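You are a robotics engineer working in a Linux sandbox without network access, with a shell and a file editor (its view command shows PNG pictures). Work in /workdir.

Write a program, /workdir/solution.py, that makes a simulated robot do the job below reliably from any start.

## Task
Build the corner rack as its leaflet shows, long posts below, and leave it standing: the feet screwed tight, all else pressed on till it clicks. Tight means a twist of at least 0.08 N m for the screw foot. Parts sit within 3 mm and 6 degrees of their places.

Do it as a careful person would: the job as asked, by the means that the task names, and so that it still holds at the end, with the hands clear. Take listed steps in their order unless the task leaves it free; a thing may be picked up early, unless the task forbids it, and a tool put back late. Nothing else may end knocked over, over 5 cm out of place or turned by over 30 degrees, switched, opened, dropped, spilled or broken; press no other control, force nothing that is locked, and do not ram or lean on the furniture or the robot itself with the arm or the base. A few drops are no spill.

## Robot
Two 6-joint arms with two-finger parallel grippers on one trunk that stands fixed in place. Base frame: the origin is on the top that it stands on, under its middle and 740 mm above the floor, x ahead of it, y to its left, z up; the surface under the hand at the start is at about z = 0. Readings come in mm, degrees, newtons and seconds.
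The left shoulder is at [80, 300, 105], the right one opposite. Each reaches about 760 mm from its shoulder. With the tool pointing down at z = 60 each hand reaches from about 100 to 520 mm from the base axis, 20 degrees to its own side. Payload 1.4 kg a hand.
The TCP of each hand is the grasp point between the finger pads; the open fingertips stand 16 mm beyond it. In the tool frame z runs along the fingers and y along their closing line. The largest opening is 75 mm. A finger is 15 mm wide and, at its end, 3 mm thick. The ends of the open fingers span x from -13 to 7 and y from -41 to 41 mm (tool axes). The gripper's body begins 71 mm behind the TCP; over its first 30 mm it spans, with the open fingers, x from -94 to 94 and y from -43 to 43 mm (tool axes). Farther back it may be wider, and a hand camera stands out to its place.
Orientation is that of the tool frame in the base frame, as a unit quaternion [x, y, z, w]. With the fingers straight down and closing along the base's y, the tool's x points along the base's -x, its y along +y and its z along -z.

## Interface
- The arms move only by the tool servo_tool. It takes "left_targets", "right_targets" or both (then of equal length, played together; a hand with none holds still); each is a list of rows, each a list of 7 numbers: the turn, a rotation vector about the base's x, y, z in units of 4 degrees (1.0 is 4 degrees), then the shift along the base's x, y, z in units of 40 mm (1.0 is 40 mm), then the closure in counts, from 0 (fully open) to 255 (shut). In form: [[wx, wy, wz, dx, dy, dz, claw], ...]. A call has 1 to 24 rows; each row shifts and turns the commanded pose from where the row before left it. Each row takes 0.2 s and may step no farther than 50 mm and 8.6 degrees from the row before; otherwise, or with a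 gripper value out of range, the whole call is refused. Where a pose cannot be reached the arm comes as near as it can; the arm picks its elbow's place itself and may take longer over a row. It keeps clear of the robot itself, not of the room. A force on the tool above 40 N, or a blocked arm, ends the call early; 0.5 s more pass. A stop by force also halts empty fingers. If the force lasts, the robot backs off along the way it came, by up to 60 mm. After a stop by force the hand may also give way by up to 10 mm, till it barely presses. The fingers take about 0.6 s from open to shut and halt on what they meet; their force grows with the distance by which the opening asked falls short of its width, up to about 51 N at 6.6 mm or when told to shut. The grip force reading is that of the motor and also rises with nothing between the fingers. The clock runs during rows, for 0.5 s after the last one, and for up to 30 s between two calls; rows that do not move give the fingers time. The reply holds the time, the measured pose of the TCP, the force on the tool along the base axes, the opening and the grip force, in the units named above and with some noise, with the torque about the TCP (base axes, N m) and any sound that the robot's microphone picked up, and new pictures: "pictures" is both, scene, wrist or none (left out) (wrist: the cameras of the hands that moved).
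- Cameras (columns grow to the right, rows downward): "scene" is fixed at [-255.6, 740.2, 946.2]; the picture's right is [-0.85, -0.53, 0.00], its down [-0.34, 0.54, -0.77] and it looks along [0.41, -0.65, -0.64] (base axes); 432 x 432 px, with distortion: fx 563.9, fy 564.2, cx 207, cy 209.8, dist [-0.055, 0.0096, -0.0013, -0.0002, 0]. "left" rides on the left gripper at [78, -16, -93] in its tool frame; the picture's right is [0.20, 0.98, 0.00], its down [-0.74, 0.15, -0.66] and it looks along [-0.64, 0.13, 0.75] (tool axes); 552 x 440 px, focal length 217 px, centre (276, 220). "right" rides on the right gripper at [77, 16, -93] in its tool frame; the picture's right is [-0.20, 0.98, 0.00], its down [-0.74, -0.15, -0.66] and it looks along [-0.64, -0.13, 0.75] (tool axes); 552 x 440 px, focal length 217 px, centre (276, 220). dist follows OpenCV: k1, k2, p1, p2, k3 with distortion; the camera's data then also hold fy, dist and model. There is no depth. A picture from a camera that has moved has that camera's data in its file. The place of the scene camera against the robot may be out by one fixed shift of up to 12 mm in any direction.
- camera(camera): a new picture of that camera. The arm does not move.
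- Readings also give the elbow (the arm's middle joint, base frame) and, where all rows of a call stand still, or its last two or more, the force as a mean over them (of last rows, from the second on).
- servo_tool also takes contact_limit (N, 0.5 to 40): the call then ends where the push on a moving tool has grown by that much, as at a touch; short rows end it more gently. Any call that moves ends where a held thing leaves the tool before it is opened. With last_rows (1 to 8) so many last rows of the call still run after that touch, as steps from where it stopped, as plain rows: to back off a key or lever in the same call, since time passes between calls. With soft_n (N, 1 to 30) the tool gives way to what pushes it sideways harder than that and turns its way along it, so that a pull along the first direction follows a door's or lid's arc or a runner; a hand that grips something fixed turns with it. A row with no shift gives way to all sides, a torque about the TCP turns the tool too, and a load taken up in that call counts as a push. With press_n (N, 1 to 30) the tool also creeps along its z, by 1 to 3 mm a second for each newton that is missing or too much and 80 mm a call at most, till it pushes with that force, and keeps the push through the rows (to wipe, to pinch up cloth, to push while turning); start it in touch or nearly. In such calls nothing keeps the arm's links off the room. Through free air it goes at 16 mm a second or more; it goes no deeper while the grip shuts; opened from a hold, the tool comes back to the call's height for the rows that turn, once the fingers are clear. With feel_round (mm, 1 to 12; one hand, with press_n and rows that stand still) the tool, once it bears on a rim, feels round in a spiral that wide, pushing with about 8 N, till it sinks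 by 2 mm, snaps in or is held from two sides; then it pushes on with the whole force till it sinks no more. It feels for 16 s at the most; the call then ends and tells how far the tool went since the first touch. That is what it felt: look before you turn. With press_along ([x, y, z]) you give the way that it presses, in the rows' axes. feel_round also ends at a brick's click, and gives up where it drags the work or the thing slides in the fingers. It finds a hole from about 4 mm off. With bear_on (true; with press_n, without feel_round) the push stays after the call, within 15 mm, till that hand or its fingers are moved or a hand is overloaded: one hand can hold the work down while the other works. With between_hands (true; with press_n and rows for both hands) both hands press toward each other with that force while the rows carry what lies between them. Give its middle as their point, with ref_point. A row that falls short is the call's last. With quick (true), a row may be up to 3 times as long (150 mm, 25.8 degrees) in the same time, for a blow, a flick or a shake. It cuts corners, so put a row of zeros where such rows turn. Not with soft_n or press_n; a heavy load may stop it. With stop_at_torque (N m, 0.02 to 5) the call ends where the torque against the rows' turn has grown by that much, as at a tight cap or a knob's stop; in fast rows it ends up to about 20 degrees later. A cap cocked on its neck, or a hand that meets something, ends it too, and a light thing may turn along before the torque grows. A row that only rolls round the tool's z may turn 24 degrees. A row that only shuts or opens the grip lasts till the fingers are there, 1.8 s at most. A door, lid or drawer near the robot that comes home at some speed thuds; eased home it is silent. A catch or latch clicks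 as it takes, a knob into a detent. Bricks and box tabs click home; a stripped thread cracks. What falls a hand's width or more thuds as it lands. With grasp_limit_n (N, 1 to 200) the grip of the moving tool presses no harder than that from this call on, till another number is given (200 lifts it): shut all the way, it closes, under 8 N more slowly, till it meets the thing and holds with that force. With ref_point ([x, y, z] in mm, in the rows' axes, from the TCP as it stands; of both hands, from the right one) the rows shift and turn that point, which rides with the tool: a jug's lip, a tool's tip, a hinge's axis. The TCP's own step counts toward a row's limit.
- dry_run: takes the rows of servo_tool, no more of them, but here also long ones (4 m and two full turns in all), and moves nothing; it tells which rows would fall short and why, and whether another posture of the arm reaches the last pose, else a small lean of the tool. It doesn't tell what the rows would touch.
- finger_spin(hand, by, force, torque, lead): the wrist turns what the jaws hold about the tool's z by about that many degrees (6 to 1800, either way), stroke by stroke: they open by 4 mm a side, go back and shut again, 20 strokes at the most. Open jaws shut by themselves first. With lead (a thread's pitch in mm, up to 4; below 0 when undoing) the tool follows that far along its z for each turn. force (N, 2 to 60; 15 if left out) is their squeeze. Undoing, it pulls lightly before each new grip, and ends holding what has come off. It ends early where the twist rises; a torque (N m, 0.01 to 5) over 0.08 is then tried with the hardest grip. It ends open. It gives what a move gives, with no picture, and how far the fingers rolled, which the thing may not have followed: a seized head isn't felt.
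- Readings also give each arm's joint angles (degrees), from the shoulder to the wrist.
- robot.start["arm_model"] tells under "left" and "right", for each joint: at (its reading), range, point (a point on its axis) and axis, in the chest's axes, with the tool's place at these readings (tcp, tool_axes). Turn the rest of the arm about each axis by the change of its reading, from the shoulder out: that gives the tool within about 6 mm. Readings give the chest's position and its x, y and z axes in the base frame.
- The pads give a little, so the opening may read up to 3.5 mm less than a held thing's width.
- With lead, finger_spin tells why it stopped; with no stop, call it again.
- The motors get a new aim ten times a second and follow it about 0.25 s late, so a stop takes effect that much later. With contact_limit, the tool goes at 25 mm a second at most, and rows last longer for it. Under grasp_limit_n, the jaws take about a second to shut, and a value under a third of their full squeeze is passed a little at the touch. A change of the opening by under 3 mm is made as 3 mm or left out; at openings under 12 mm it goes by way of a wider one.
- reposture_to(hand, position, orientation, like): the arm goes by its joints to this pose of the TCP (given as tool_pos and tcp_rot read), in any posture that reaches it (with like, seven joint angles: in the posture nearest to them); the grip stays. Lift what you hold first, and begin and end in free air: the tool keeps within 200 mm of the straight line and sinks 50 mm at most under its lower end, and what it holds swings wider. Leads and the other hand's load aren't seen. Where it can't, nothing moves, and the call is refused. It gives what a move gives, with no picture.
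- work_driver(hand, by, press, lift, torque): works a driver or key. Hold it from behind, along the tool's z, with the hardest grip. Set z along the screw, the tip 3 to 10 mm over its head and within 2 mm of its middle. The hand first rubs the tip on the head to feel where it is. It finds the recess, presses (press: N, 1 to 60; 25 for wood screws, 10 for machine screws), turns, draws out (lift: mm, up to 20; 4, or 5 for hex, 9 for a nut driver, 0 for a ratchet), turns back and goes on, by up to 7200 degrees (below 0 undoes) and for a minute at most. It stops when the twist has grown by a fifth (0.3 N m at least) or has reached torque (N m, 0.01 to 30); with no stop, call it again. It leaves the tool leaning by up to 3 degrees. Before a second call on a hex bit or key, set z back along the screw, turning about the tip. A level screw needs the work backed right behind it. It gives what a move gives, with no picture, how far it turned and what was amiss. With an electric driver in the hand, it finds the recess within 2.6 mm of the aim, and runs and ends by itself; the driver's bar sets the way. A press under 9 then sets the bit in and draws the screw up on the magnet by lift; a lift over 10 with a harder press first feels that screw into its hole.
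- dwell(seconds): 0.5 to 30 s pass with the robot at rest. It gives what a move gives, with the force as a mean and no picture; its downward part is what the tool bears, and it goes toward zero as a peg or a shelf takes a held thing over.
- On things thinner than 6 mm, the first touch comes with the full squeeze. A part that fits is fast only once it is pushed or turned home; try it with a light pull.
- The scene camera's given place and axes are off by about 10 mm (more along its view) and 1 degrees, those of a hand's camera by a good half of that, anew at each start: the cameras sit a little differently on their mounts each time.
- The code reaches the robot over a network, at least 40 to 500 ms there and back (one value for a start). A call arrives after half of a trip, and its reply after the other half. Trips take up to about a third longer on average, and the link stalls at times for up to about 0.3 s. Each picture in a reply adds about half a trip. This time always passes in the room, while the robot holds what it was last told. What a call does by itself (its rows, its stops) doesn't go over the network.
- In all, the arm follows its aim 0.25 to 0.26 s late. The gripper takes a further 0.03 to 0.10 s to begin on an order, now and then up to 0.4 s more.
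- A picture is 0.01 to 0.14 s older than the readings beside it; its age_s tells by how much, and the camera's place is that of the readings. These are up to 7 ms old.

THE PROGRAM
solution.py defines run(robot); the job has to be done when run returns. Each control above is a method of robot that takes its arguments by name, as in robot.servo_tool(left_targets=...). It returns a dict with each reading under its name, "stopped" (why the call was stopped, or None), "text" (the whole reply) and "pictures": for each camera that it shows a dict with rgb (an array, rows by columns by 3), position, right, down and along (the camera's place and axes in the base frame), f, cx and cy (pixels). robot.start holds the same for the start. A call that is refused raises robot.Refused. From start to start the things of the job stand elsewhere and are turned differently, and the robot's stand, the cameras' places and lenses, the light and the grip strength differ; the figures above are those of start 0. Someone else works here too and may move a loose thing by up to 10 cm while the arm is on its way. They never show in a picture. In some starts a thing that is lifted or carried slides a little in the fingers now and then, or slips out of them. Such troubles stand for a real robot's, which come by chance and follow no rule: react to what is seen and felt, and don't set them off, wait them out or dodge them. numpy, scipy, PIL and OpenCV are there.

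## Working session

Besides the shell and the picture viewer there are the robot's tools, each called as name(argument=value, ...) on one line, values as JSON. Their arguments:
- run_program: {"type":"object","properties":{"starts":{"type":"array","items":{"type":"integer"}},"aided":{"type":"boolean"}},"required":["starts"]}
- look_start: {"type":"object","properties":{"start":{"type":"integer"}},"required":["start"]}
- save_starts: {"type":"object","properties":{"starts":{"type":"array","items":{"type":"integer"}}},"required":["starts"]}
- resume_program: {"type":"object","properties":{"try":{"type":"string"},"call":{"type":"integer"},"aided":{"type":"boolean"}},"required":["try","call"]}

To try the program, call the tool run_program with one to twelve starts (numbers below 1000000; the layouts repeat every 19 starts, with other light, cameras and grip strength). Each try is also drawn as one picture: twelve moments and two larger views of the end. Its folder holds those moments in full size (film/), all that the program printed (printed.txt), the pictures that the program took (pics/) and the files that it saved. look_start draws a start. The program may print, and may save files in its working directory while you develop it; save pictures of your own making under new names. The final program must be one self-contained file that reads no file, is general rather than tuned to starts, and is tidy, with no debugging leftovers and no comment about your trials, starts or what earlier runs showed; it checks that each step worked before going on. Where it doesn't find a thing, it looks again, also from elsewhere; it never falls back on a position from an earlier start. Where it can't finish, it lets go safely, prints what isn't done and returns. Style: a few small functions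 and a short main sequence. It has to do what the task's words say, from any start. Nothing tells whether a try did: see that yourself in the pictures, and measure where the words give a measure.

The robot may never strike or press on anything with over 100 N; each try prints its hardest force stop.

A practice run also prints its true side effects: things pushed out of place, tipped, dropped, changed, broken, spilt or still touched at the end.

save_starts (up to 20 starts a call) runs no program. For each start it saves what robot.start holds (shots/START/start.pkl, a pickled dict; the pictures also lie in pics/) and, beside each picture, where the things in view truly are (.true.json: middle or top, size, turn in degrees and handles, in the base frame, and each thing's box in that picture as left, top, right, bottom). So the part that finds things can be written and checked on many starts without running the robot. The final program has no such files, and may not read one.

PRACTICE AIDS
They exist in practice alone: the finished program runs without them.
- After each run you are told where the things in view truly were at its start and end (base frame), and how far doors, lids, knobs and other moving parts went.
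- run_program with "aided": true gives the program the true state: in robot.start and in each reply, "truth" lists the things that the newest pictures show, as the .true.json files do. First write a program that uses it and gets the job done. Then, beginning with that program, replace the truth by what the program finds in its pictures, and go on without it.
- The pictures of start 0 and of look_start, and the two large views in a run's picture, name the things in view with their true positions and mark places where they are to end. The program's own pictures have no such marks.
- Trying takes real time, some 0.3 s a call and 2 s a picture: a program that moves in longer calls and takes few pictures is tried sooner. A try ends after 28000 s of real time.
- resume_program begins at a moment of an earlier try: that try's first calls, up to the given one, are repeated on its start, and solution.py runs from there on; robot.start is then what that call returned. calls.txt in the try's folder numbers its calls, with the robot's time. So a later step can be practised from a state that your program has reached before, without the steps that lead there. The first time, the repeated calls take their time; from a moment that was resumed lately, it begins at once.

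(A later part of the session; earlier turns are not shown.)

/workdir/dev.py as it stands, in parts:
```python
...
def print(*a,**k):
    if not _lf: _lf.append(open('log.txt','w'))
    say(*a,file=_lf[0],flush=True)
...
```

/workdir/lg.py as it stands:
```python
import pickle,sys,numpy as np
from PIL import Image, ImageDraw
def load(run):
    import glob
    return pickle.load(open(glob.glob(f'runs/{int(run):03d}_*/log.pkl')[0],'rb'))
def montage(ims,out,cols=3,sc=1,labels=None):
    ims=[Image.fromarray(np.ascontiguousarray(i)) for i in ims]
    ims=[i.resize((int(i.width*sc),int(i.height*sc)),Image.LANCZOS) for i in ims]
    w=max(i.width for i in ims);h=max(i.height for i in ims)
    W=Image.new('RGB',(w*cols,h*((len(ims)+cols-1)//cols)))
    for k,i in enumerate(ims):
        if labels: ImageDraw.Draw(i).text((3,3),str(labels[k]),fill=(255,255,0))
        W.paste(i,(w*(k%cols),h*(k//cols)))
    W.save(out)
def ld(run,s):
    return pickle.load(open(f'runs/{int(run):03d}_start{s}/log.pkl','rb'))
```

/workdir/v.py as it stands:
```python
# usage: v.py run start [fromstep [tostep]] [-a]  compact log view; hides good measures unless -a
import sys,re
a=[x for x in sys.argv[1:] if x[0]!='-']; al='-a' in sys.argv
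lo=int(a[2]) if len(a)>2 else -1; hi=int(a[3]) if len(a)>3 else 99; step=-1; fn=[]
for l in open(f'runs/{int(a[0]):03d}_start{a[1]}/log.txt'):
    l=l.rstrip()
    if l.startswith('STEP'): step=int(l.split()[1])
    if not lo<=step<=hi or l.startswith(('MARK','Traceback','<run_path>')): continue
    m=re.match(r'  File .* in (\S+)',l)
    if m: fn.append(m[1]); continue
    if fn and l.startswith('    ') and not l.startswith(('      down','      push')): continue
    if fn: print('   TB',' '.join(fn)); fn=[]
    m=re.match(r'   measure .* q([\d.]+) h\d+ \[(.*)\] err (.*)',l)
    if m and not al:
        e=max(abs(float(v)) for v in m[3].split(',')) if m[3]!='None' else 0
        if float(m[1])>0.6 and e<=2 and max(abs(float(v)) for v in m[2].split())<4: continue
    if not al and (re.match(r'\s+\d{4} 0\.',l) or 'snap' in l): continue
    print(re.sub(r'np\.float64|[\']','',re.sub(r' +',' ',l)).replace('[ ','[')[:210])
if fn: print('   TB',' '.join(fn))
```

```bash
cd /workdir && cat src/i_feet.py; for s in 60 69 59; do python3 v.py 38 $s 2 2 | grep -B7 -A4 "^stopped" | cut -c1-180; done
```

```text
# ---------------------------------------------------------------- screwing the feet in

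FOOT_GRIP, FOOT_PUSH, HOLD_DOWN = 13, 3.0, 10.0  # newtons; the light grip slips on a tight foot before its thread can strip
FREE_TURNS, MOST_TURNS, TIGHT = 2000, 3400, 0.14  # degrees; N m on top of the twist of a running foot
HOLD_POINTS = np.array([[30, 0, 0], [55, 0, 0], [55, 30, 0], [55, -30, 0], [78, 0, 0], [78, 28, 0], [78, -28, 0], [78, 55, 0], [78, -55, 0]])
TOOL_OVER_TRAY, ROLLS = 23.0, np.arange(-105, 106, 15)


def socket_tool(arm, tray, socket, height, roll):
    """The tool upright over a socket of the tray that lies upside down."""
    point = spot(tray, [*socket, -height])
    return tool_at(point, heading(point - arm.base), 0, roll)


def plan_screwing(scene, arm, tray, T, socket):
    """Cost, rolls of a stroke and the other hand's pose for screwing a foot into the tray if it lay at T."""
    obstacles = scene.things(tray, arm) + scene.riding(tray, T) + scene.fixtures + [TABLE]
    tools = socket_tool(arm, T, socket, TOOL_OVER_TRAY, ROLLS)
    free = np.isfinite(station_costs(arm, tools, 42, obstacles))
    points = HOLD_POINTS[norm(HOLD_POINTS[:, :2] - socket) > 60]
    holds = touches(arm.other, place(T, points), [20, 30, 40, 48])
    costs = station_costs(arm.other, shift(z=6) @ holds, SHUT, obstacles)
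    costs += np.abs(arm.other.strain(holds, HOLD_DOWN * UP, TIP)).max(-1) / 10
    holds, costs = holds[np.isfinite(costs)], costs[np.isfinite(costs)]
    best = np.inf, None, None
    if free.any() and len(holds):
        holder, apart = arm.other.body(arm.other.model.reading_for(holds), SHUT), np.zeros((len(ROLLS), len(holds)))
        for k in np.flatnonzero(free):
            readings = arm.model.reading_for(np.array([tools[k], shift(z=BACK) @ tools[k]]))
            apart[k] = clearances(holder, [pair for q in readings for pair in arm.body(q, 42)]).min(0)
        for first, last in itertools.combinations(range(len(ROLLS)), 2):
            least = apart[first:last + 1].min(0)
            total = np.where(least > 10, costs + 25 / (np.abs(least) + 1) + 30 / (last - first), np.inf)
            if last - first > 3 and total.min() < best[0]:
                best = total.min(), ROLLS[first:last + 1], holds[total.argmin()]
    return best


def hover_over(scene, arm, tray, tool):
    """Brings the nearly shut fingertips over a pose on a tray. Returns that pose as the tray is seen from there."""
    tool = inv(tray.pose) @ tool
    arm.open_to(SHUT)
    travel(scene, arm, arm.model.reading_for(shift(z=RISE) @ tray.pose @ tool))
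    measure(scene, tray, [arm.look()], FLAT)
    return tray.pose @ tool


def twist(arm, tools):
    """Turns the gripped foot through these poses, bearing on it. Returns the twist that the wrist feels then."""
    arm.follow(arm.leaning(tools, -FOOT_PUSH * UP), quick=True)
    return arm.read("ft_torque")[2]


def regrip(scene, arm, tray, socket, rolls, height, look):
    """Opens the fingers, turns them back through the rolls and shuts them lightly."""
    arm.claw = claw_for(42)
    arm.follow([arm.aim, arm.aim, *arm.model.reading_for(socket_tool(arm, tray.pose, socket, height, rolls))], 6, quick=True)
    if look:
        measure(scene, tray, [arm.look()], FLAT)
    arm.claw = 255
    arm.follow([arm.model.reading_for(socket_tool(arm, tray.pose, socket, height, rolls[-1]))], rest=5, grasp_limit_n=FOOT_GRIP)


def screw_tight(scene, arm, foot, rolls):
    """Turns the gripped foot in, stroke by stroke; near the thread's end in short steps, till the twist rises twice running."""
    tray, socket, running, was_tight = foot.carrier, foot.seat[:2, 3], [0.05], False
    height, droop = arm.pose[2, 3] - tray.pose[2, 3], 0.0
    for stroke in itertools.count(1):
        tools = socket_tool(arm, tray.pose, socket, height, rolls)
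        k, tight = np.clip((FREE_TURNS - foot.turned) // 15, 0, len(rolls) - 1), False
        if k:
            running.append(twist(arm, tools[1:k + 1]))
        while k + 1 < len(rolls) and not tight:
            k += 1
            tight = twist(arm, tools[k:k + 1]) > np.median(running) + TIGHT
        foot.turned += 15 * k
        print("      stroke", foot.turned, k, arm.read("ft_torque")[2], round(droop, 1), arm.pose[:3, 3] - tools[0, :3, 3]) if arm.read("ft_torque")[2] > 0.14 else 0  # DEV
        foot.offset = foot.seat @ shift(z=PEG * max(1 - foot.turned / FREE_TURNS, 0))
        if tight and was_tight and k < 5:
            return
        if foot.turned > MOST_TURNS:
            foot.seat, foot.turned = None, 0
            raise Trouble("a foot does not come tight")
        height, was_tight = TOOL_OVER_TRAY + droop, tight
        regrip(scene, arm, tray, socket, rolls[k::-1], height, tight or stroke % 3 == 0)
        droop = np.clip(droop + 0.4 * (TOOL_OVER_TRAY + tray.pose[2, 3] - arm.pose[2, 3]), -4, 8)


def foot_grips(scene):
    """Ways to hold the tray by a foot that is screwed in."""
    tools = tool_at((0, 0, 22), 0, np.array([-12, 0, 10, 20])) @ shift(z=-10)
    tools = [foot.offset @ spin @ tool for foot in scene.named("foot") if foot.fast for spin in SPINS[::2] for tool in tools]
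    return Grips.of(tools, 0, grips_for(FOOT).width[0])


def handy_spots(tray, socket):
    """Poses of the upturned tray with a socket near the right arm and the rest toward the left one, handiest first."""
    x, y, toward = grid(np.arange(220, 421, 25), np.arange(-290, -89, 25), np.arange(45, 136, 15))
    spots = shift(x, y, TRAY_HEIGHT) @ turn(2, toward + heading(SOCKETS.mean(0) - socket)) @ turn(0, 180) @ shift(*-socket)
    return spots[np.argsort(np.hypot(x - 290, y + 210) + np.abs(toward - 90))]


def take_foot(scene, arm, tray, seat):
    """Picks up a foot by its head, from straight above; one that has fallen over is first stood on its peg."""
    upright = grips_for(FOOT).only(lean(grips_for(FOOT).tool) > 179)
    for _ in range(4):
        feet = [foot for foot in scene.loose("foot") if foot.carrier is tray] or scene.loose("foot")
        errand = min((Errand(scene, arm, foot, tray.pose @ seat, upright) for foot in feet), key=lambda e: e.cost)
        if errand.grip is not None:
            fetch(scene, arm, errand.part, errand.grip)
            return errand.part
        lay_ready(scene, [errand], [(TRAY, tray.pose)])
    raise Trouble("no foot can be taken from above")


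def start_foot(scene, tray, seat, rolls, hold):
    """Fetches a foot and sets it on a socket of the tray, which the left hand holds down."""
    holder, arm = scene.arms
    foot = scene.held(arm) or take_foot(scene, arm, tray, seat)
    hold_down(scene, holder, tray, hold)
    hover = socket_tool(arm, tray.pose, seat[:2, 3], foot.offset[2, 3] + RISE - PEG, rolls[0])
    travel(scene, arm, arm.model.reading_for(hover))
    check_hold(scene, arm, foot)
    measure(scene, tray, [arm.look()], FLAT)
    seat = seat @ turn(2, heading((inv(tray.pose @ seat) @ hover @ foot.offset)[:3, 0]))
    touch_down(arm, tray.pose @ seat @ inv(foot.offset), foot.offset[:3, 3])
    foot.fit(tray, seat)
    foot.offset = seat @ shift(z=PEG)
    return foot


def hold_down(scene, arm, tray, tool):
    tool = hover_over(scene, arm, tray, tool)
    arm.settle(shift(z=3) @ tool, 1.5)
    arm.follow([arm.leaning(tool, -HOLD_DOWN * UP, TIP)], 8)


def next_socket(scene, tray):
    """The seat to be done next, with its plan: one whose foot is started, or else the handiest empty one."""
    seats = shift(*SOCKETS.T, PEG) @ turn(0, 180)
    seats = [foot.seat for foot in scene.named("foot") if foot.fitted and not foot.fast] or [s for s in seats if not scene.seated(tray, s)]
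    return min(((seat, *plan_screwing(scene, scene.arms[1], tray, tray.pose, seat[:2, 3])) for seat in seats), key=lambda plan: plan[1])


def screw_foot(scene):
    """Screws a foot into a socket of the upturned grey tray."""
    tray, (holder, arm) = scene.the("grey tray"), scene.arms
    seat, cost, rolls, hold = next_socket(scene, tray)
    foot, socket = scene.seated(tray, seat), seat[:2, 3]
    if cost > 9 and any(part.fast for part in scene.parts):
        relocate(scene, tray, handy_spots(tray, socket), lambda T: plan_screwing(scene, arm, tray, T, socket)[0], foot_grips(scene))
        cost, rolls, hold = plan_screwing(scene, arm, tray, tray.pose, socket)
    if hold is None:
        raise Trouble("the hands cannot get at a socket of the grey tray")
    if foot is None:
        foot = start_foot(scene, tray, seat, rolls, hold)
    else:
        hold_down(scene, holder, tray, hold)
        tool = socket_tool(arm, tray.pose, socket, TOOL_OVER_TRAY + 4, rolls[0])
        grasp(scene, arm, tray, foot.grip._replace(tool=inv(tray.pose) @ tool))
        arm.grip(FOOT_GRIP)
    screw_tight(scene, arm, foot, rolls)
    foot.fit(tray, foot.seat, fast=True)
 relocate grey tray right [298.8 -189.7 15. ] [322.5 -99.3 15. ] [5.3 5.3 5.5 5.3 5.2]
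 gripped grey tray at 26.4 of 27.2 [-0.2 -0.2 -0.3 -0.1 -0.1 0.6]
 measure grey tray q0.57 h149 [-0.1 0.2 -0.1 0.3 -0.1 0.5] err -1,-0,1
 down -7.0 [0.1 -0.2 0. 0.4 0.3 0.6] [3.1, 1.0, 5.6]
 gripped foot at 26.0 of 27.2 [0.2 0.1 -0. -0.1 0.4 -0.1]
 measure grey tray q0.85 h304 [0.1 0. -0.3 -4.6 -1.1 -0.1] err -3,-2,0
 # 298 {stopped: stopped in row 3 (left hand): the force on the tool passed its limit a}
stopped in row 3 (left hand): the force on the tool passed its limit at 40 N (the readings are from after the stop); the commanded pose is now the measured one; trying again
   TB screw_foot start_foot touch_down follow
 seek: lost [] 9
 down 2.0 [-0.3 0.2 -0.5 0.3 -0.9 9.8] [0.4, 1.2, 9.0]
 stroke 2160 4 0.21 0.0 [-0.8 -0.4 -1.4]
 measure grey tray q0.68 h202 [-0. 0.4 -1.8 -5.3 2.3 0.2] err 0,1,0
 gripped grey tray at 26.2 of 27.2 [0.1 0.1 -0.1 0.3 0.3 0.7]
 measure grey tray q0.60 h136 [-0.2 -0. -0.1 0.1 0.2 -0.3] err 2,0,0
 down -7.0 [-0.1 -0.1 0.2 0.5 0.3 -0.1] [6.2, 3.9, 1.1]
 gripped foot at 26.5 of 27.2 [-0.1 0.2 0. 0.2 0.3 0.1]
 measure grey tray q0.75 h254 [-0.1 0.1 -0.1 -0.7 -3.9 0.2] err -1,-3,0
 # 367 {stopped: stopped in row 2 (left hand): the force on the tool passed its limit a}
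stopped in row 2 (left hand): the force on the tool passed its limit at 40 N (the readings are from after the stop); the commanded pose is now the measured one; trying again
   TB screw_foot start_foot touch_down follow
 seek: lost [] 9
 measure grey tray q0.81 h248 [-0.3 0.2 -0.5 -0.8 -3.6 0.6] err -1,-3,1
 down 2.0 [-0.1 -0.2 -0.4 -0.1 -0.5 9.2] [1.2, 0.9, 5.6]
STEP 2 foot call 282 t 611.7
 gripped foot at 26.5 of 27.2 [-0.2 -0.2 -0.3 0.8 0.4 1.1]
 measure grey tray q0.74 h297 [-0.1 -0.2 -4.4 -5.2 5.5 0.7] err 2,-2,1
 # 303 {stopped: stopped in row 3 (left hand): the force on the tool passed its limit a}
stopped in row 3 (left hand): the force on the tool passed its limit at 40 N (the readings are from after the stop); the commanded pose is now the measured one; trying again
   TB screw_foot start_foot touch_down follow
 stock guard rail q0.48 h100 [-1.6 -2.7 2. -5.6 4.5 -0.3]
 seek: lost [] 9
 down 2.0 [0.2 -0.1 -0.5 0.3 0.4 8.6] [3.1, 2.0, 5.5]
```

```bash
cd /workdir && cat > m6.py <<'E'
from off import *
import sys
run,start,lo,hi=map(int,sys.argv[1:5]); L=ld(run,start); who=sys.argv[5] if len(sys.argv)>5 else 'lr'
for k in range(lo,min(hi,len(L))):
    r=L[k]
    if 'left_tool_pos' not in r: print(k,r['call']); continue
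    o=[]
    for n in ('left','right'):
        if n[0] in who: o+=[n[0].upper(),np.array(r[n+'_tool_pos']),'F',np.array(r[n+'_ft_force']),'q',np.array(r[n+'_joint angles']).round(0)[1:].astype(int),r[n+'_gripper_width']]
    print(k,''.join(x[0]+str(len(v)) for x,v in r['kw'].items() if 'targets' in x),*o,(r.get('stopped') or '')[:40],r.get('heard') or '')
E
python3 m6.py 38 60 288 300; python3 m6.py 38 69 357 369;  python3 m6.py 38 59 294 305
```

```text
288 camera
289 r4 L [331.1 -55.5  38.5] F [ 0.3 -0.4 10.9] q [ 22   0 116   5  61  59] 3.6 R [ 291.8 -187.8   76.8] F [ 0.  -0.5  0.5] q [ -4   0 120  64  91 -93] 26.0  
290 r2 L [331.1 -55.6  38.5] F [-1.  -0.8 10.9] q [ 22   0 116   5  61  59] 3.6 R [ 294.  -188.9   75.7] F [1.7 2.3 0.6] q [ -4   0 120  63  91 -94] 26.0  
291 r2 L [331.1 -55.5  38.5] F [ 0.   0.5 10.7] q [ 22   0 116   5  61  59] 3.6 R [ 293.6 -187.8   75.9] F [ 0.2 -0.4 -1.6] q [ -4   0 120  63  91 -94] 26.0  
292 r3 L [331.1 -55.6  38.5] F [-1.  -0.1 11.9] q [ 22   0 116   5  61  59] 3.6 R [ 296.4 -186.5   74.8] F [0.8 0.1 0.4] q [ -4   0 120  62  91 -93] 26.0  
293 r3 L [331.1 -55.6  38.5] F [ 0.9  0.6 10.8] q [ 22   0 116   5  61  59] 3.6 R [ 295.1 -188.    71.9] F [0.9 1.6 0.3] q [ -4   0 121  62  91 -93] 26.0  
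294 r2 L [331.1 -55.6  38.5] F [-0.6  0.5 10.7] q [ 22   0 116   5  61  59] 3.6 R [ 293.3 -188.8   71.3] F [-0.8  0.3 -0.6] q [ -4   0 121  62  91 -94] 26.0  
295 r2 L [331.1 -55.6  38.5] F [ 0.2  0.3 10.7] q [ 22   0 116   5  61  59] 3.6 R [ 294.  -188.4   72. ] F [-2.4 -0.8 -0.6] q [ -4   0 120  62  91 -94] 26.0  
296 r3 L [331.1 -55.6  38.5] F [ 0.5  1.1 10.1] q [ 22   0 116   5  61  59] 3.6 R [ 296.2 -186.7   69.9] F [-3.9 -2.6  0.1] q [ -4   0 121  61  91 -93] 26.0  
297 r3 L [331.1 -55.6  38.5] F [-0.1  0.8 10.1] q [ 22   0 116   5  61  59] 3.6 R [ 295.1 -186.8   67.7] F [ 1.6 -1.2  1. ] q [ -4   0 121  61  91 -93] 26.0  
298 r3 L [331.5 -58.6  43.5] F [-0.6  0.2 -0.2] q [ 21   0 116   4  60  60] 4.2 R [ 293.3 -190.6   65.7] F [-0.8 -1.2 -0.4] q [ -4   0 122  61  92 -93] 26.0 stopped in row 3 (left hand): the force  
299 l2 L [332.  -58.1  42.8] F [0.  0.1 0. ] q [ 21   0 116   4  60  60] 4.2 R [ 293.3 -190.5   65.7] F [-0.5  0.5 -0.6] q [ -4   0 122  61  92 -93] 26.0  
357 r4 L [410.  -21.4  35.8] F [ 0.9 -0.5 10.3] q [ 26   0 108   7  63  60] 4.4 R [ 342.3 -130.    78.1] F [ 0.3  0.1 -0.4] q [  9   0 106  62  89 -97] 26.5  
358 r3 L [410.  -21.4  35.8] F [ 1.4  0.1 11.2] q [ 26   0 108   7  63  60] 4.4 R [ 341.9 -130.3   74.1] F [-0.5  0.2  0.8] q [  9   0 107  61  89 -96] 26.5  
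359 r2 L [410.  -21.4  35.8] F [ 0.8  0.  11. ] q [ 26   0 108   7  63  60] 4.4 R [ 343.  -130.8   71.4] F [0.8 0.  0.6] q [  9   0 107  60  89 -96] 26.5  
360 r2 L [410.  -21.4  35.7] F [ 0.8 -0.7 11.2] q [ 26   0 108   7  63  60] 4.4 R [ 341.1 -131.5   70. ] F [-2.1 -1.4 -1.4] q [  9   0 107  61  89 -96] 26.5  
361 r2 L [410.  -21.4  35.7] F [ 1.  -0.3  9.5] q [ 26   0 108   7  63  60] 4.4 R [ 341.7 -131.2   70.8] F [ 0.2  0.1 -1.9] q [  9   0 107  61  89 -96] 26.5  
362 r2 L [410.  -21.4  35.7] F [ 0.7 -0.3 11.2] q [ 26   0 108   7  63  60] 4.4 R [ 343.  -130.3   72.4] F [1.1 0.9 0.2] q [  9   0 107  61  89 -96] 26.5  
363 r2 L [410.  -21.4  35.7] F [ 0.3  0.6 11.4] q [ 26   0 108   7  63  60] 4.4 R [ 341.9 -130.7   72.4] F [ 0.2  1.2 -0.8] q [  9   0 107  61  89 -96] 26.5  
364 r4 L [410.  -21.4  35.7] F [ 2.   0.3 10.5] q [ 26   0 108   7  63  60] 4.4 R [ 343.1 -130.5   71.4] F [0.9 0.7 1.1] q [  9   0 107  60  89 -96] 26.5  
365 r3 L [410.  -21.4  35.7] F [ 1.1 -0.5 10.3] q [ 26   0 108   7  63  60] 4.4 R [ 342.8 -131.1   68.2] F [0.  1.6 0.6] q [  9   0 108  60  89 -96] 26.5  
366 r3 L [410.  -21.4  35.7] F [ 1.3 -1.3 10.4] q [ 26   0 108   7  63  60] 4.4 R [ 343.1 -130.7   66.7] F [0.1 0.3 2. ] q [  9   0 108  59  89 -96] 26.5  
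367 r3 L [411.6 -24.   40.6] F [ 0.   0.1 -0.1] q [ 26   0 108   6  62  60] 5.1 R [ 341.9 -132.1   65.6] F [-0.4 -0.7 -0.7] q [  9   0 108  59  89 -96] 26.5 stopped in row 2 (left hand): the force  
368 l2 L [411.5 -23.6  39.6] F [0.7 0.5 0.2] q [ 26   0 108   6  62  60] 5.1 R [ 341.8 -132.    65.7] F [-0.5 -0.6 -1.1] q [  9   0 108  59  89 -96] 26.5  
294 l2 L [ 322.2 -115.3   47.6] F [ 0.5 -1.9  0.4] q [ 27   0 101  16 107 -66] 4.8 R [ 268.  -365.8   65.7] F [ 0.1 -0.3 -0.6] q [  1   0 118  63  90 -13] 26.5  
295 l12 L [ 319.4 -115.3   43.6] F [-1.1  0.   8.9] q [ 27   0 102  16 107 -66] 4.1 R [ 268.1 -365.8   65.8] F [ 1.   0.1 -1.2] q [  1   0 118  63  90 -13] 26.5  
296 r24 L [ 319.4 -115.4   43.5] F [-1.1  1.9  9.9] q [ 27   0 102  16 107 -66] 4.1 R [ 430.  -198.7   79.9] F [-6.  -3.9 -2.3] q [ 24   0  85  72  90 -97] 26.5  
297 camera
298 r4 L [ 319.4 -115.4   43.6] F [-0.6  0.5 10.6] q [ 27   0 102  16 107 -66] 4.1 R [ 431.1 -194.8   74.8] F [-2.  -1.5  0. ] q [ 25   0  85  71  90 -97] 26.5  
299 r3 L [ 319.4 -115.4   43.6] F [-0.3  0.9  9.9] q [ 27   0 102  16 107 -66] 4.1 R [ 433.6 -193.7   71.4] F [-0.2  0.2  0.8] q [ 26   0  85  70  90 -97] 26.5  
300 r3 L [ 319.4 -115.4   43.6] F [0.  1.3 9.7] q [ 27   0 102  16 107 -66] 4.1 R [ 431.3 -194.9   68.3] F [ 0.3 -0.2  1. ] q [ 26   0  86  70  90 -97] 26.5  
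301 r3 L [ 319.4 -115.4   43.6] F [-0.8  0.8  9.9] q [ 27   0 102  16 107 -66] 4.1 R [ 430.6 -194.8   65. ] F [1.1 0.  0.9] q [ 26   0  87  69  90 -97] 26.5  
302 r3 L [ 319.4 -115.4   43.6] F [0.7 0.1 9.7] q [ 27   0 102  16 107 -66] 4.1 R [ 431.2 -194.8   63.2] F [0.1 0.3 1.6] q [ 26   0  87  69  90 -97] 26.5  
303 r3 L [ 322.8 -117.7   49.1] F [ 0.8 -0.3  0.3] q [ 27   0 101  15 108 -66] 4.8 R [ 432.5 -195.7   61.9] F [-0.2  0.1  0.7] q [ 26   0  87  68  90 -97] 26.5 stopped in row 3 (left hand): the force  
304 l2 L [ 322.4 -117.8   48.7] F [ 0.4 -0.2  0.2] q [ 27   0 101  15 108 -66] 4.8 R [ 432.5 -195.7   61.9] F [-0.8  0.1 -0.5] q [ 26   0  87  68  90 -97] 26.5  
```

```bash
cd /workdir && wc -l src/*.py && cat build.sh && cat dev.py && cat xf.py
```

```text
   140 src/a_geo.py
   214 src/b_shapes.py
   214 src/c_vision.py
   170 src/d_find.py
   116 src/e_calib.py
   169 src/f_arm.py
   290 src/g_plan.py
   262 src/h_skills.py
   108 src/h_stock.py
   165 src/i_feet.py
    43 src/j_flip.py
   239 src/k_rack.py
    76 src/l_main.py
  2206 total
#!/bin/sh
# usage: build.sh [extra dev files...]  -> solution.py ; always also writes lib.py (for offline tests)
cd /workdir && (cat src/*.py; echo "truth_err=call_number=dump=lambda *a,**k:None") > lib.py && cat src/*.py "$@" > solution.py


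# ======== DEV
import pickle as _pk, time as _t, traceback as _tb
np.set_printoptions(precision=1,suppress=True,linewidth=200)
say=print; _lf=[]
def print(*a,**k):
    if not _lf: _lf.append(open('log.txt','w'))
    say(*a,file=_lf[0],flush=True)
class Rec:
    def __init__(s,robot):
        s._r=robot; s.start=robot.start; s.Refused=robot.Refused; s.log=[dict(robot.start,call='start',kw={})]
    def __getattr__(s,n):
        def f(**kw):
            r=getattr(s._r,n)(**kw); s.log.append(dict(r,call=n,kw=kw))
            odd={k[:70]:str(v)[:70] for k,v in r.items() if not k.startswith(('left_','right_','chest','truth','pictures','text','right joints','left joints','time','stopped in','stops so','taken')) and v is not None}
            if odd: print('   #',len(s.log)-1,odd)
            return r
        return f
    def save(s): _pk.dump(s.log,open('log.pkl','wb'))
_rb=[]
def truth_err(part,T):
    ts=[t for r in (_rb[0].log[-6:] if _rb else []) for t in r.get('truth') or [] if all(w in t['name'] for w in part.name.split())]
    if not ts: return None
    c=spot(T,(5.5,0,25) if part.shape is RAIL else part.shape.middle); t=min(ts,key=lambda t:norm(c-t['centre']))
    return ','.join('%.0f'%v for v in c-t['centre'])
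def run(robot):
    robot=Rec(robot); _rb.append(robot); t0=_t.time()
    try: experiment(robot)
    except Exception as e: print(_tb.format_exc()); say('EXC',repr(e),[f.name for f in _tb.extract_tb(e.__traceback__)][2:])
    say('calls',len(robot.log),'real %.0f'%(_t.time()-t0)); robot.save()
_first_stock=first_stock
def first_stock(link):
    for st in globals().get('STOCKS',[]):
        if max(np.abs(a.reading-d['home']).max() for a,d in zip(link.arms,st['arms']))<0.08:
            sc=restore(link,st)
            for a in link.arms: a.aim=a.reading; a.follow([polar(a,*RAISED),polar(a,*PARKED)])
            return sc
    return _first_stock(link)
class X:
    def __init__(s,robot):
        s.robot=robot
        if 'STATES' in globals():
            st=dict(robot.start) if 'left_tool_pos' in robot.start else robot.dwell(seconds=0.5); p=dict(right=[1,0,0],down=[0,1,0],along=[0,0,1],position=[0,0,0]); robot.start=dict(st,pictures=dict(left=p,right=p))
            s.link=Link(robot); s.L,s.R=s.link.arms; s.scene=restore(s.link,min(STATES,key=lambda d:abs(d['time']-st['time'])))
        else: s.link=Link(robot); s.L,s.R=s.link.arms; s.scene=first_stock(s.link)
    def now(s,*ns):
        r=s.robot.camera(camera='scene'); return [t for t in r.get('truth',[]) if any(n in t['name'] for n in ns)]
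    def show(s,tag,a,*ns,zmin=-1):
        print(len(s.robot.log)-1,tag,a.pose[:3,3],'w',a.opening,'F',a.read('ft_force'),a.read('ft_torque'),' '.join('%d,%d,%d/%d/%d'%(*t['centre'],t['yaw'],t['tilt']) for t in s.now(*ns) if t['centre'][2]>zmin) if ns else '')
    def mark(s,tag):
        _pk.dump(state_of(s.scene),open(f'state_{tag}.pkl','wb')); print('MARK',tag,'call',len(s.robot.log)-1); say(tag,len(s.robot.log)-1,end='; ')
def call_number(): return len(_rb[0].log)-1 if _rb else 0
def dump(kind,scene,**kw):
    with open('dumps.pkl','ab') as f: _pk.dump(dict(kw,kind=kind,state=state_of(scene),k=call_number()),f)
def state_of(sc):
        idx=lambda c: None if c is None else c.name if isinstance(c,Arm) else sc.parts.index(c)
        names={id(v):k for k,v in globals().items() if isinstance(v,Shape)}
        st=dict(v=2,arms=[dict(home=a.model.home,mount=a.model.given_mount,errors=a.model.errors,aim=a.aim,claw=a.claw,tone=a.table_tone) for a in sc.arms],
                parts=[(p.name,names[id(p.shape)],idx(p.carrier),p.offset,p.fitted,p.fast) for p in sc.parts],fixtures=[f[0].pieces[0] for f in sc.fixtures])
        return st
def restore(link,st):
    for a,d in zip(link.arms,st['arms']):
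        a.model=Calibration(a.base,d['home'],d['mount'],d['errors']); a.aim,a.claw,a.table_tone=d['aim'],d['claw'],d['tone']
    sc=Scene(link.arms); sc.fixtures=[solid(c) for c in st['fixtures'] if c[:,2].min()>-50]
    if st.get('v')!=2: sc.fixtures[0]=solid(st['fixtures'][0]+[0,5 if st.get('v') else 2,0])
    for n,sh,c,T,f,*g in st['parts']: sc.parts.append(Part(n,globals()[sh],T)); sc.parts[-1].seat=T if f else None; sc.parts[-1].fast=g[0] if g else f
    for p,(n,sh,c,T,f,*g) in zip(sc.parts,st['parts']): p.carrier=None if c is None else [a for a in link.arms if a.name==c][0] if isinstance(c,str) else sc.parts[c]
    return sc
def experiment(robot):
    x=X(robot); sc=x.scene; steps=leaflet(); n=sum(p.fast for p in sc.parts); n+=n>3 or lean(sc.the('grey tray').pose)<90
    if 'STATES' not in globals(): x.mark('stock')
    for k,step in list(enumerate(steps))[n:globals().get('UPTO',99)]:
        print('STEP',k,step[0],'call',len(robot.log)-1,'t',x.link.state['time']); persist(sc,*step[1:]); x.mark(k)
    say('DONE')
```

```bash
cd /workdir && cat src/g_plan.py
```

```text
# ---------------------------------------------------------------- planning

MARGIN, BACK = 16.0, 36.0  # the clearance kept on the way, and the length of a straight approach
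SPARE, RISE = 14.0, 28.0  # how much wider than a part the fingers open, and how far it is lifted straight up
SHUT, BLADE, TIP = 4.0, 1.0, (-1, 0, 17)  # the openings of fingers that press on something or push it along, and their tip
NUDGE, PUSHES = 8, (18, 23, 31)  # newtons with which a part is eased into its socket, and pushed till it clicks
SPINS = turn(2, np.arange(0, 360, 15))


class Scene:
    """The parts of the job and the fixed things around them."""

    def __init__(self, arms):
        self.arms, self.link, self.parts, self.fixtures, self.setbacks = arms, arms[0].link, [], [], 0

    def add(self, name, shape, T, carrier=None):
        self.parts.append(Part(name, shape, T))
        self.parts[-1].hand_to(carrier)
        return self.parts[-1]

    def named(self, name):
        return [part for part in self.parts if part.name == name]

    def loose(self, name):
        return [part for part in self.named(name) if not part.fitted]

    def the(self, name):
        return self.named(name)[0]

    def held(self, arm):
        return next((part for part in self.parts if part.carrier is arm), None)

    def seated(self, tray, seat):
        """The part that sits at a seat of a tray, if any."""
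        return next((p for p in self.parts if p.fitted and p.carrier is tray and norm(gap(p.seat, seat, p.shape.middle)[3:]) < 1), None)

    def things(self, *left_out):
        """Shapes and poses of the parts, without those that ride on the given parts or arms."""
        return [(p.shape, p.pose) for p in self.parts if not p.lost and not any(map(p.rides_on, left_out))]

    def riding(self, carrier, poses):
        """Shapes and poses of what rides on a part or an arm, were that at the given poses."""
        return [(p.shape, poses @ inv(carrier.pose) @ p.pose) for p in self.parts if p.rides_on(carrier)]

    def besides(self, *parts):
        return [(p.shape, p.pose) for p in self.parts if not p.lost and p not in parts]

    def obstacles(self, arm, *left_out):
        other = arm.other
        return self.things(arm, *left_out) + self.fixtures + [TABLE] + other.body(other.reading, other.opening)

    @contextlib.contextmanager
    def imagined(self):
        """Lets the parts be moved about in thought, and puts them back."""
        saved = [dict(vars(part)) for part in self.parts]
        try:
            yield
        finally:
            for part, state in zip(self.parts, saved):
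                vars(part).update(state)

    def room_for(self, part, poses):
        """The clearance of a part from all else on the table, at each of some poses."""
        return clearances(self.riding(part, poses), self.things(part) + self.fixtures).min(0)

    def free(self, arm, readings):
        """The clearance of an arm and its load at each of some readings."""
        load = self.riding(arm, arm.model.true_pose(readings))
        return arm_clearances(arm.body(readings, arm.opening) + load, self.obstacles(arm)).min(0)


def clearances(moving, obstacles):
    """For each obstacle and each pose of the moving shapes, the distance between them, up to FAR."""
    result = np.full((len(obstacles), *moving[0][1].shape[:-2]), FAR)
    for shape, poses in moving:
        centres, points = spot(poses, shape.middle), None
        for row, (obstacle, T) in zip(result, obstacles):
            back = inv(T)
            near = obstacle.distance(place(back, centres), -np.inf) < shape.reach + FAR
            if near.any():
                points = place(poses, shape.skin) if points is None else points
                pads = shape.pads if obstacle.reach < 700 else 0  # a wall has no corner to poke between the points
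                row[near] = np.minimum(row[near], (obstacle.distance(place(back, points[near])) - pads).min(-1))
    return result


def arm_clearances(body, obstacles):
    """The clearances of an arm's body from the obstacles, and last that of its hand from its own upper arm."""
    upper_arm, back = body[0][0], inv(body[0][1])
    return np.vstack([clearances(body[1:], obstacles), clearances([(s, back @ T) for s, T in body[4:]], [(upper_arm, np.eye(4))])])


def route(scene, arm, goal):
    """Postures to pass through, the goal included, that keep the arm and its load clear of everything."""
    ends = np.array([arm.aim, goal])
    end_points, end_free = arm.model.true_pose(ends)[:, :3, 3], scene.free(arm, ends)

    def clear(readings, margin):
        away = norm(arm.model.true_pose(readings)[:, None, :3, 3] - end_points)
        return scene.free(arm, readings) >= np.minimum((end_free - 2 + margin * away / 100).min(1), margin)

    def passable(a, b, margin):
        line = joint_line(a, b, 10)
        return all(clear(line[k::3], margin).all() for k in range(min(3, len(line))))

    def length(a, b):
        return norm((a - b) * [1, 1, 0.8, 0.5, 0.5, 0.3])

    if passable(*ends, MARGIN):
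        return [goal]
    trees = [[[end]] for end in ends]
    for margin, spread in itertools.product((MARGIN, MARGIN * 0.6, MARGIN * 0.3), (1, 2, 0.4, 3)):
        vias = ends[0] + np.clip(RANDOM.uniform(-0.4, 1.4, (150, 1)), 0, 1) * (goal - ends[0])
        vias += spread * (RANDOM.normal(size=(150, 6)) * [6, 8, 8, 10, 8, 10] + [0, -10, 0, -3, 0, 0])
        vias = vias[arm.model.room(vias) > 3]
        vias = vias[clear(vias, margin)]
        for via in vias[np.argsort(length(vias, ends[0]) + length(vias, goal))][:30]:
            nearby = [tree[:1] + sorted(tree[1:], key=lambda path: length(path[-1], via))[:1] for tree in trees]
            joined = [next((path for path in paths if passable(path[-1], via, margin)), None) for paths in nearby]
            if all(joined):
                return [*joined[0][1:], via, *joined[1][::-1]]
            for tree, path in zip(trees, joined):
                tree += [path + [via]] if path else []
    raise Trouble(f"the {arm.name} arm finds no free way")


class Grips(collections.namedtuple("Grips", "tool style width opening")):
    """Ways to hold a part: the tool's pose in its frame, a cost, the width between the pads and the opening before."""

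    @classmethod
    def of(cls, tools, styles, widths, spare=SPARE):
        return cls(np.array(tools), *np.broadcast_arrays(np.zeros(len(tools)) + styles, widths, widths + spare))

    def only(self, chosen):
        return Grips(*(field[chosen] for field in self))


@functools.cache
def grips_for(shape):
    if shape in (TRAY, TOP_TRAY):
        holds = [(side_wall(s, 7.75, 15, [along])[0], 45 * s, abs(along - 52) / 25) for s in (1, -1) for along in (38, 52, 68, 88)]
        holds += [(arc(SIDE + 8.2, 15, [a])[0], a + 90, 0.3 + abs(a) / 12) for a in ((-12, 0, 12) if shape is TOP_TRAY else (-24, -12, 0, 12, 24))]
        ways = [(tool_at(p, along + flip, tilt) @ shift(z=-8), cost + abs(tilt) / 80)
                for p, along, cost in holds for flip in (0, 180) for tilt in (-12, 0, 12, 24, 34, 44)]
        width = 2.5
    elif shape is RAIL:
        x, bend = RAIL_SOCKETS[0, 0], norm(RAIL_SOCKETS[0])
        ways = [(shift(-x) @ turn(2, a) @ shift(bend, 0, 44.2) @ turn(1, side) @ tool_at((0, 0, 0), 90 + flip, tilt) @ shift(z=-14),
                 abs(a) / 25 + abs(side) / 90 + abs(tilt) / 60)
                for a in (-12, 0, 12) for side in range(-105, 106, 15) for flip in (0, 180) for tilt in (-15, 0, 15, 30, 42)]
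        width = 6.4
    else:
        height, depths, width = {FOOT: (22, [12], 27.2), FINIAL: (20, [11], 21.0)}.get(shape, (2 * shape.half[2] - 14, [4, 12], 14.0))
        ways = [(tool_at((0, 0, height + 3 * abs(np.sin(np.radians(2 * tilt)))), 0, tilt) @ shift(z=-depth), abs(tilt) / 70 + depth / 40)
                for tilt in (-100, -90, -80, -70, -60, -52, -25, -12, 0, 10, 20, 28, 36, 44, 64, 72, 80, 90, 100) for depth in depths]
    grips = Grips.of(*zip(*ways), width)
    return grips.only(clearances(fingers_at(grips.tool, grips.opening), [(shape, np.eye(4))])[0] > 1)


def leaning_tools(count):
    """Random turns of the tool that point more down than sideways."""
    return tool_at((0, 0, 0), RANDOM.uniform(0, 360, count), 48 * RANDOM.random(count) ** 0.7, RANDOM.uniform(0, 360, count))


def rough_grips(part, count=50000, spare=5.5):
    """Ways to lift a small part from any side, good enough to lay it down elsewhere."""
    tools = leaning_tools(count)
    pieces = [place(part.pose, piece) for piece in part.shape.pieces]
    corners = np.vstack(pieces)
    if part.shape in (FOOT, FINIAL):
        across = tools[:, :3, 1] @ corners.T
        a, b = corners[across.argmin(1)], corners[across.argmax(1)]
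    else:
        rods = np.array([piece.reshape(2, -1, 3).mean(1) for piece in pieces])[RANDOM.integers(len(pieces), size=count)]
        along = rods[:, 1] - rods[:, 0]
        tools[:, :3, 1] = unit(np.cross(tools[:, :3, 2], along))
        tools[:, :3, 0] = np.cross(tools[:, :3, 1], tools[:, :3, 2])
        middle = rods[:, 0] + along * RANDOM.uniform(0.15, 0.85, (count, 1))
        a, b = [middle + tools[:, :3, 1] * grips_for(part.shape).width[0] / 2 * s for s in (-1, 1)]
    skew, width, rake = np.abs(np.einsum("ni,nij->jn", b - a, tools[:, :3, :3]))
    tools[:, :3, 3] = (a + b) / 2
    tools = tools @ shift(1 + RANDOM.uniform(-1, 1, count) * np.maximum(3.5 - skew / 2, 0), 0, rake / 2 - TIP[2])
    lowest = place(tools, box((-8, 6), [0], [TIP[2]]))[..., 2].min(1) - np.abs(tools[:, 2, 1]) * ((width + spare) / 2 + 3)
    bite, slant = np.minimum((lowest - corners[:, 2].min() - 0.5) / -tools[:, 2, 2], 6), np.hypot(skew, rake) / width
    grips = Grips.of(inv(part.pose) @ tools @ shift(z=bite), 3 / np.maximum(bite, 1) + 2 * slant, width, spare)
    return grips.only((bite > 1.5) & (skew < 10) & (slant < 0.5))


def equals(shape):
    """The turns that leave a part as it is."""
    if shape in (LONG_POST, SHORT_POST):
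        return np.vstack([SPINS, SPINS @ shift(z=2 * shape.half[2]) @ turn(0, 180)])
    return SPINS if shape in (FOOT, FINIAL) else np.eye(4)[None]


def station_costs(arm, tools, opening, obstacles):
    """How awkward it is to bring the hand to each pose along its fingers and to rise from it; inf if impossible."""
    costs, first, opening = np.zeros(len(tools)), None, np.broadcast_to(opening, len(tools))
    for share, before, after in ((1, 0, 0), (0.3, 0, BACK / 2), (0.3, 0, BACK), (0.3, RISE, 0)):
        possible = np.flatnonzero(np.isfinite(costs))
        readings = arm.model.reading_for(shift(z=before) @ tools[possible] @ shift(z=-after))
        first = readings if first is None else first
        room = np.where(np.abs(readings - first[possible]).max(-1) < 40, arm.model.room(readings), 0)
        costs[possible] += np.where(room > 2.5, 2 * share / np.maximum(room, 1), np.inf)
        readings, possible = readings[room > 2.5], possible[room > 2.5]
        if len(possible):
            clear = arm_clearances(arm.body(readings, opening[possible]), obstacles)
            costs[possible] += share * np.where(clear > 0.2, 6 / (np.abs(clear) + 2) - 6 / (FAR + 2), np.inf).sum(0)
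    return costs


def grip_costs(arm, grips, poses, obstacles):
    """The costs of gripping or letting go a part at each of some poses (rows) in each way (columns)."""
    tools = poses[:, None] @ grips.tool
    return station_costs(arm, tools.reshape(-1, 4, 4), np.tile(grips.opening, len(poses)), obstacles).reshape(tools.shape[:2])


def push_costs(arm, tools):
    """How much a firm push down would strain the arm at some tool poses; inf if a joint could not aim that far."""
    strain = arm.strain(tools, -PUSHES[1] * UP, TIP)
    return np.where(joint_room(arm.model.reading_for(tools) + strain) > 0.5, np.abs(strain).max(-1) / 20, np.inf)


def best_ways(arm, grips, T, obstacles, count=40):
    """The cheapest ways to grip or let go a part at a pose, with what each costs there."""
    costs = grip_costs(arm, grips, T[None], obstacles)[0] + grips.style
    return grips._replace(style=costs).only(np.argsort(costs)[:min(count, np.isfinite(costs).sum())])


class Errand:
    """Bringing a part to a goal with one arm, past the obstacles as they stand now."""

    def __init__(self, scene, arm, part, goal, grips=None):
        self.arm, self.part, self.obstacles, self.ways = arm, part, scene.obstacles(arm, part), equals(part.shape)
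        grips = grips or grips_for(part.shape)
        costs = grip_costs(arm, grips, goal @ self.ways, self.obstacles) + grips.style
        costs = (costs + (push_costs(arm, (goal @ self.ways)[:, None] @ grips.tool) if part.shape.tint is BRASS else 0)).min(0)
        costs += RANDOM.uniform(0, 2 * scene.setbacks, len(costs))  # after a setback another grip gets its chance
        self.grips = grips._replace(style=costs).only(np.isfinite(costs))
        self.cost, self.grip = self.plan(part.pose)

    def plan(self, T):
        """The cost and the best grip, if the part lay at T."""
        costs = grip_costs(self.arm, self.grips, T @ self.ways, self.obstacles) + self.grips.style
        if not np.isfinite(costs).any():
            return np.inf, None
        way, grip = np.unravel_index(costs.argmin(), costs.shape)
        return costs.min(), self.grips.only(grip)._replace(tool=self.ways[way] @ self.grips.tool[grip])


def errands_for(scene, parts, goal, grips=None):
    """The ways to bring one of some parts to a goal, cheapest first."""
    errands = [Errand(scene, arm, part, goal, grips) for part in parts for arm in scene.arms]
    return sorted(errands, key=lambda errand: (errand.cost, norm(errand.part.middle - errand.arm.base)))


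def tips_at(tools, points, opening):
    """Tool poses, turned as given, that have the lowest corner of the fingertips at the level of points and their middle over them."""
    tips = place(tools, box((-8, 6), (-3 - opening / 2, 3 + opening / 2), [TIP[2]]))
    return shift(*(points - np.c_[tips.mean(1)[:, :2], tips[..., 2].min(1)]).T) @ tools


def touches(arm, points, tilts):
    """Tool poses that set the nearly shut fingertips on any of some points, from various sides."""
    k, toward, tilt, roll = grid(range(len(points)), [-25, 0, 25], tilts, [-90, -45, 0, 45, 90])
    return tips_at(tool_at((0, 0, 0), heading(points[k] - arm.base) + toward, tilt, roll), points[k], SHUT)


def choose_views(scene, arm, points, count, apart_from=()):
    """Readings from which an arm's camera sees the points well, each from another direction."""
    centre, number = points.mean(0), 600
    toward = heading(centre - arm.base) + RANDOM.uniform(-45, 45, number)
    tools = tool_at((0, 0, 0), toward, RANDOM.uniform(-10, 55, number), RANDOM.uniform(-110, 110, number))
    distance = RANDOM.uniform(170, 250, (number, 1)) + norm(points - centre).max() / 2
    tools[:, :3, 3] = centre - (tools @ arm.model.mount @ shift(*(distance * unit(np.array([0, -0.55, 1]))).T))[:, :3, 3]
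    readings = arm.model.reading_for(tools)
    readings = readings[arm.model.room(readings) > 5][:120]
    views = [View(arm, q) for q in readings[scene.free(arm, readings) > FAR - 1][:50]] if len(readings) else []
    if not views:
        return []
    blockers, rays = scene.things() + arm.other.body(arm.other.reading, arm.other.opening), np.array([v.camera[:3, 3] - centre for v in views])
    worth = np.array([v.sees(points, blockers).mean() for v in views]) * unit(rays)[:, 2].clip(0.3, 0.7) ** 0.5 / norm(rays)
    chosen, taken = [], [unit(p - centre) for p in apart_from]
    for _ in range(count):
        novelty = np.min([norm(np.cross(unit(rays), ray)) for ray in taken], axis=0) if taken else 1
        best = np.argmax(worth * (novelty + 0.1))
        chosen, taken = chosen + [views[best].reading], taken + [unit(rays[best])]
    return chosen
```

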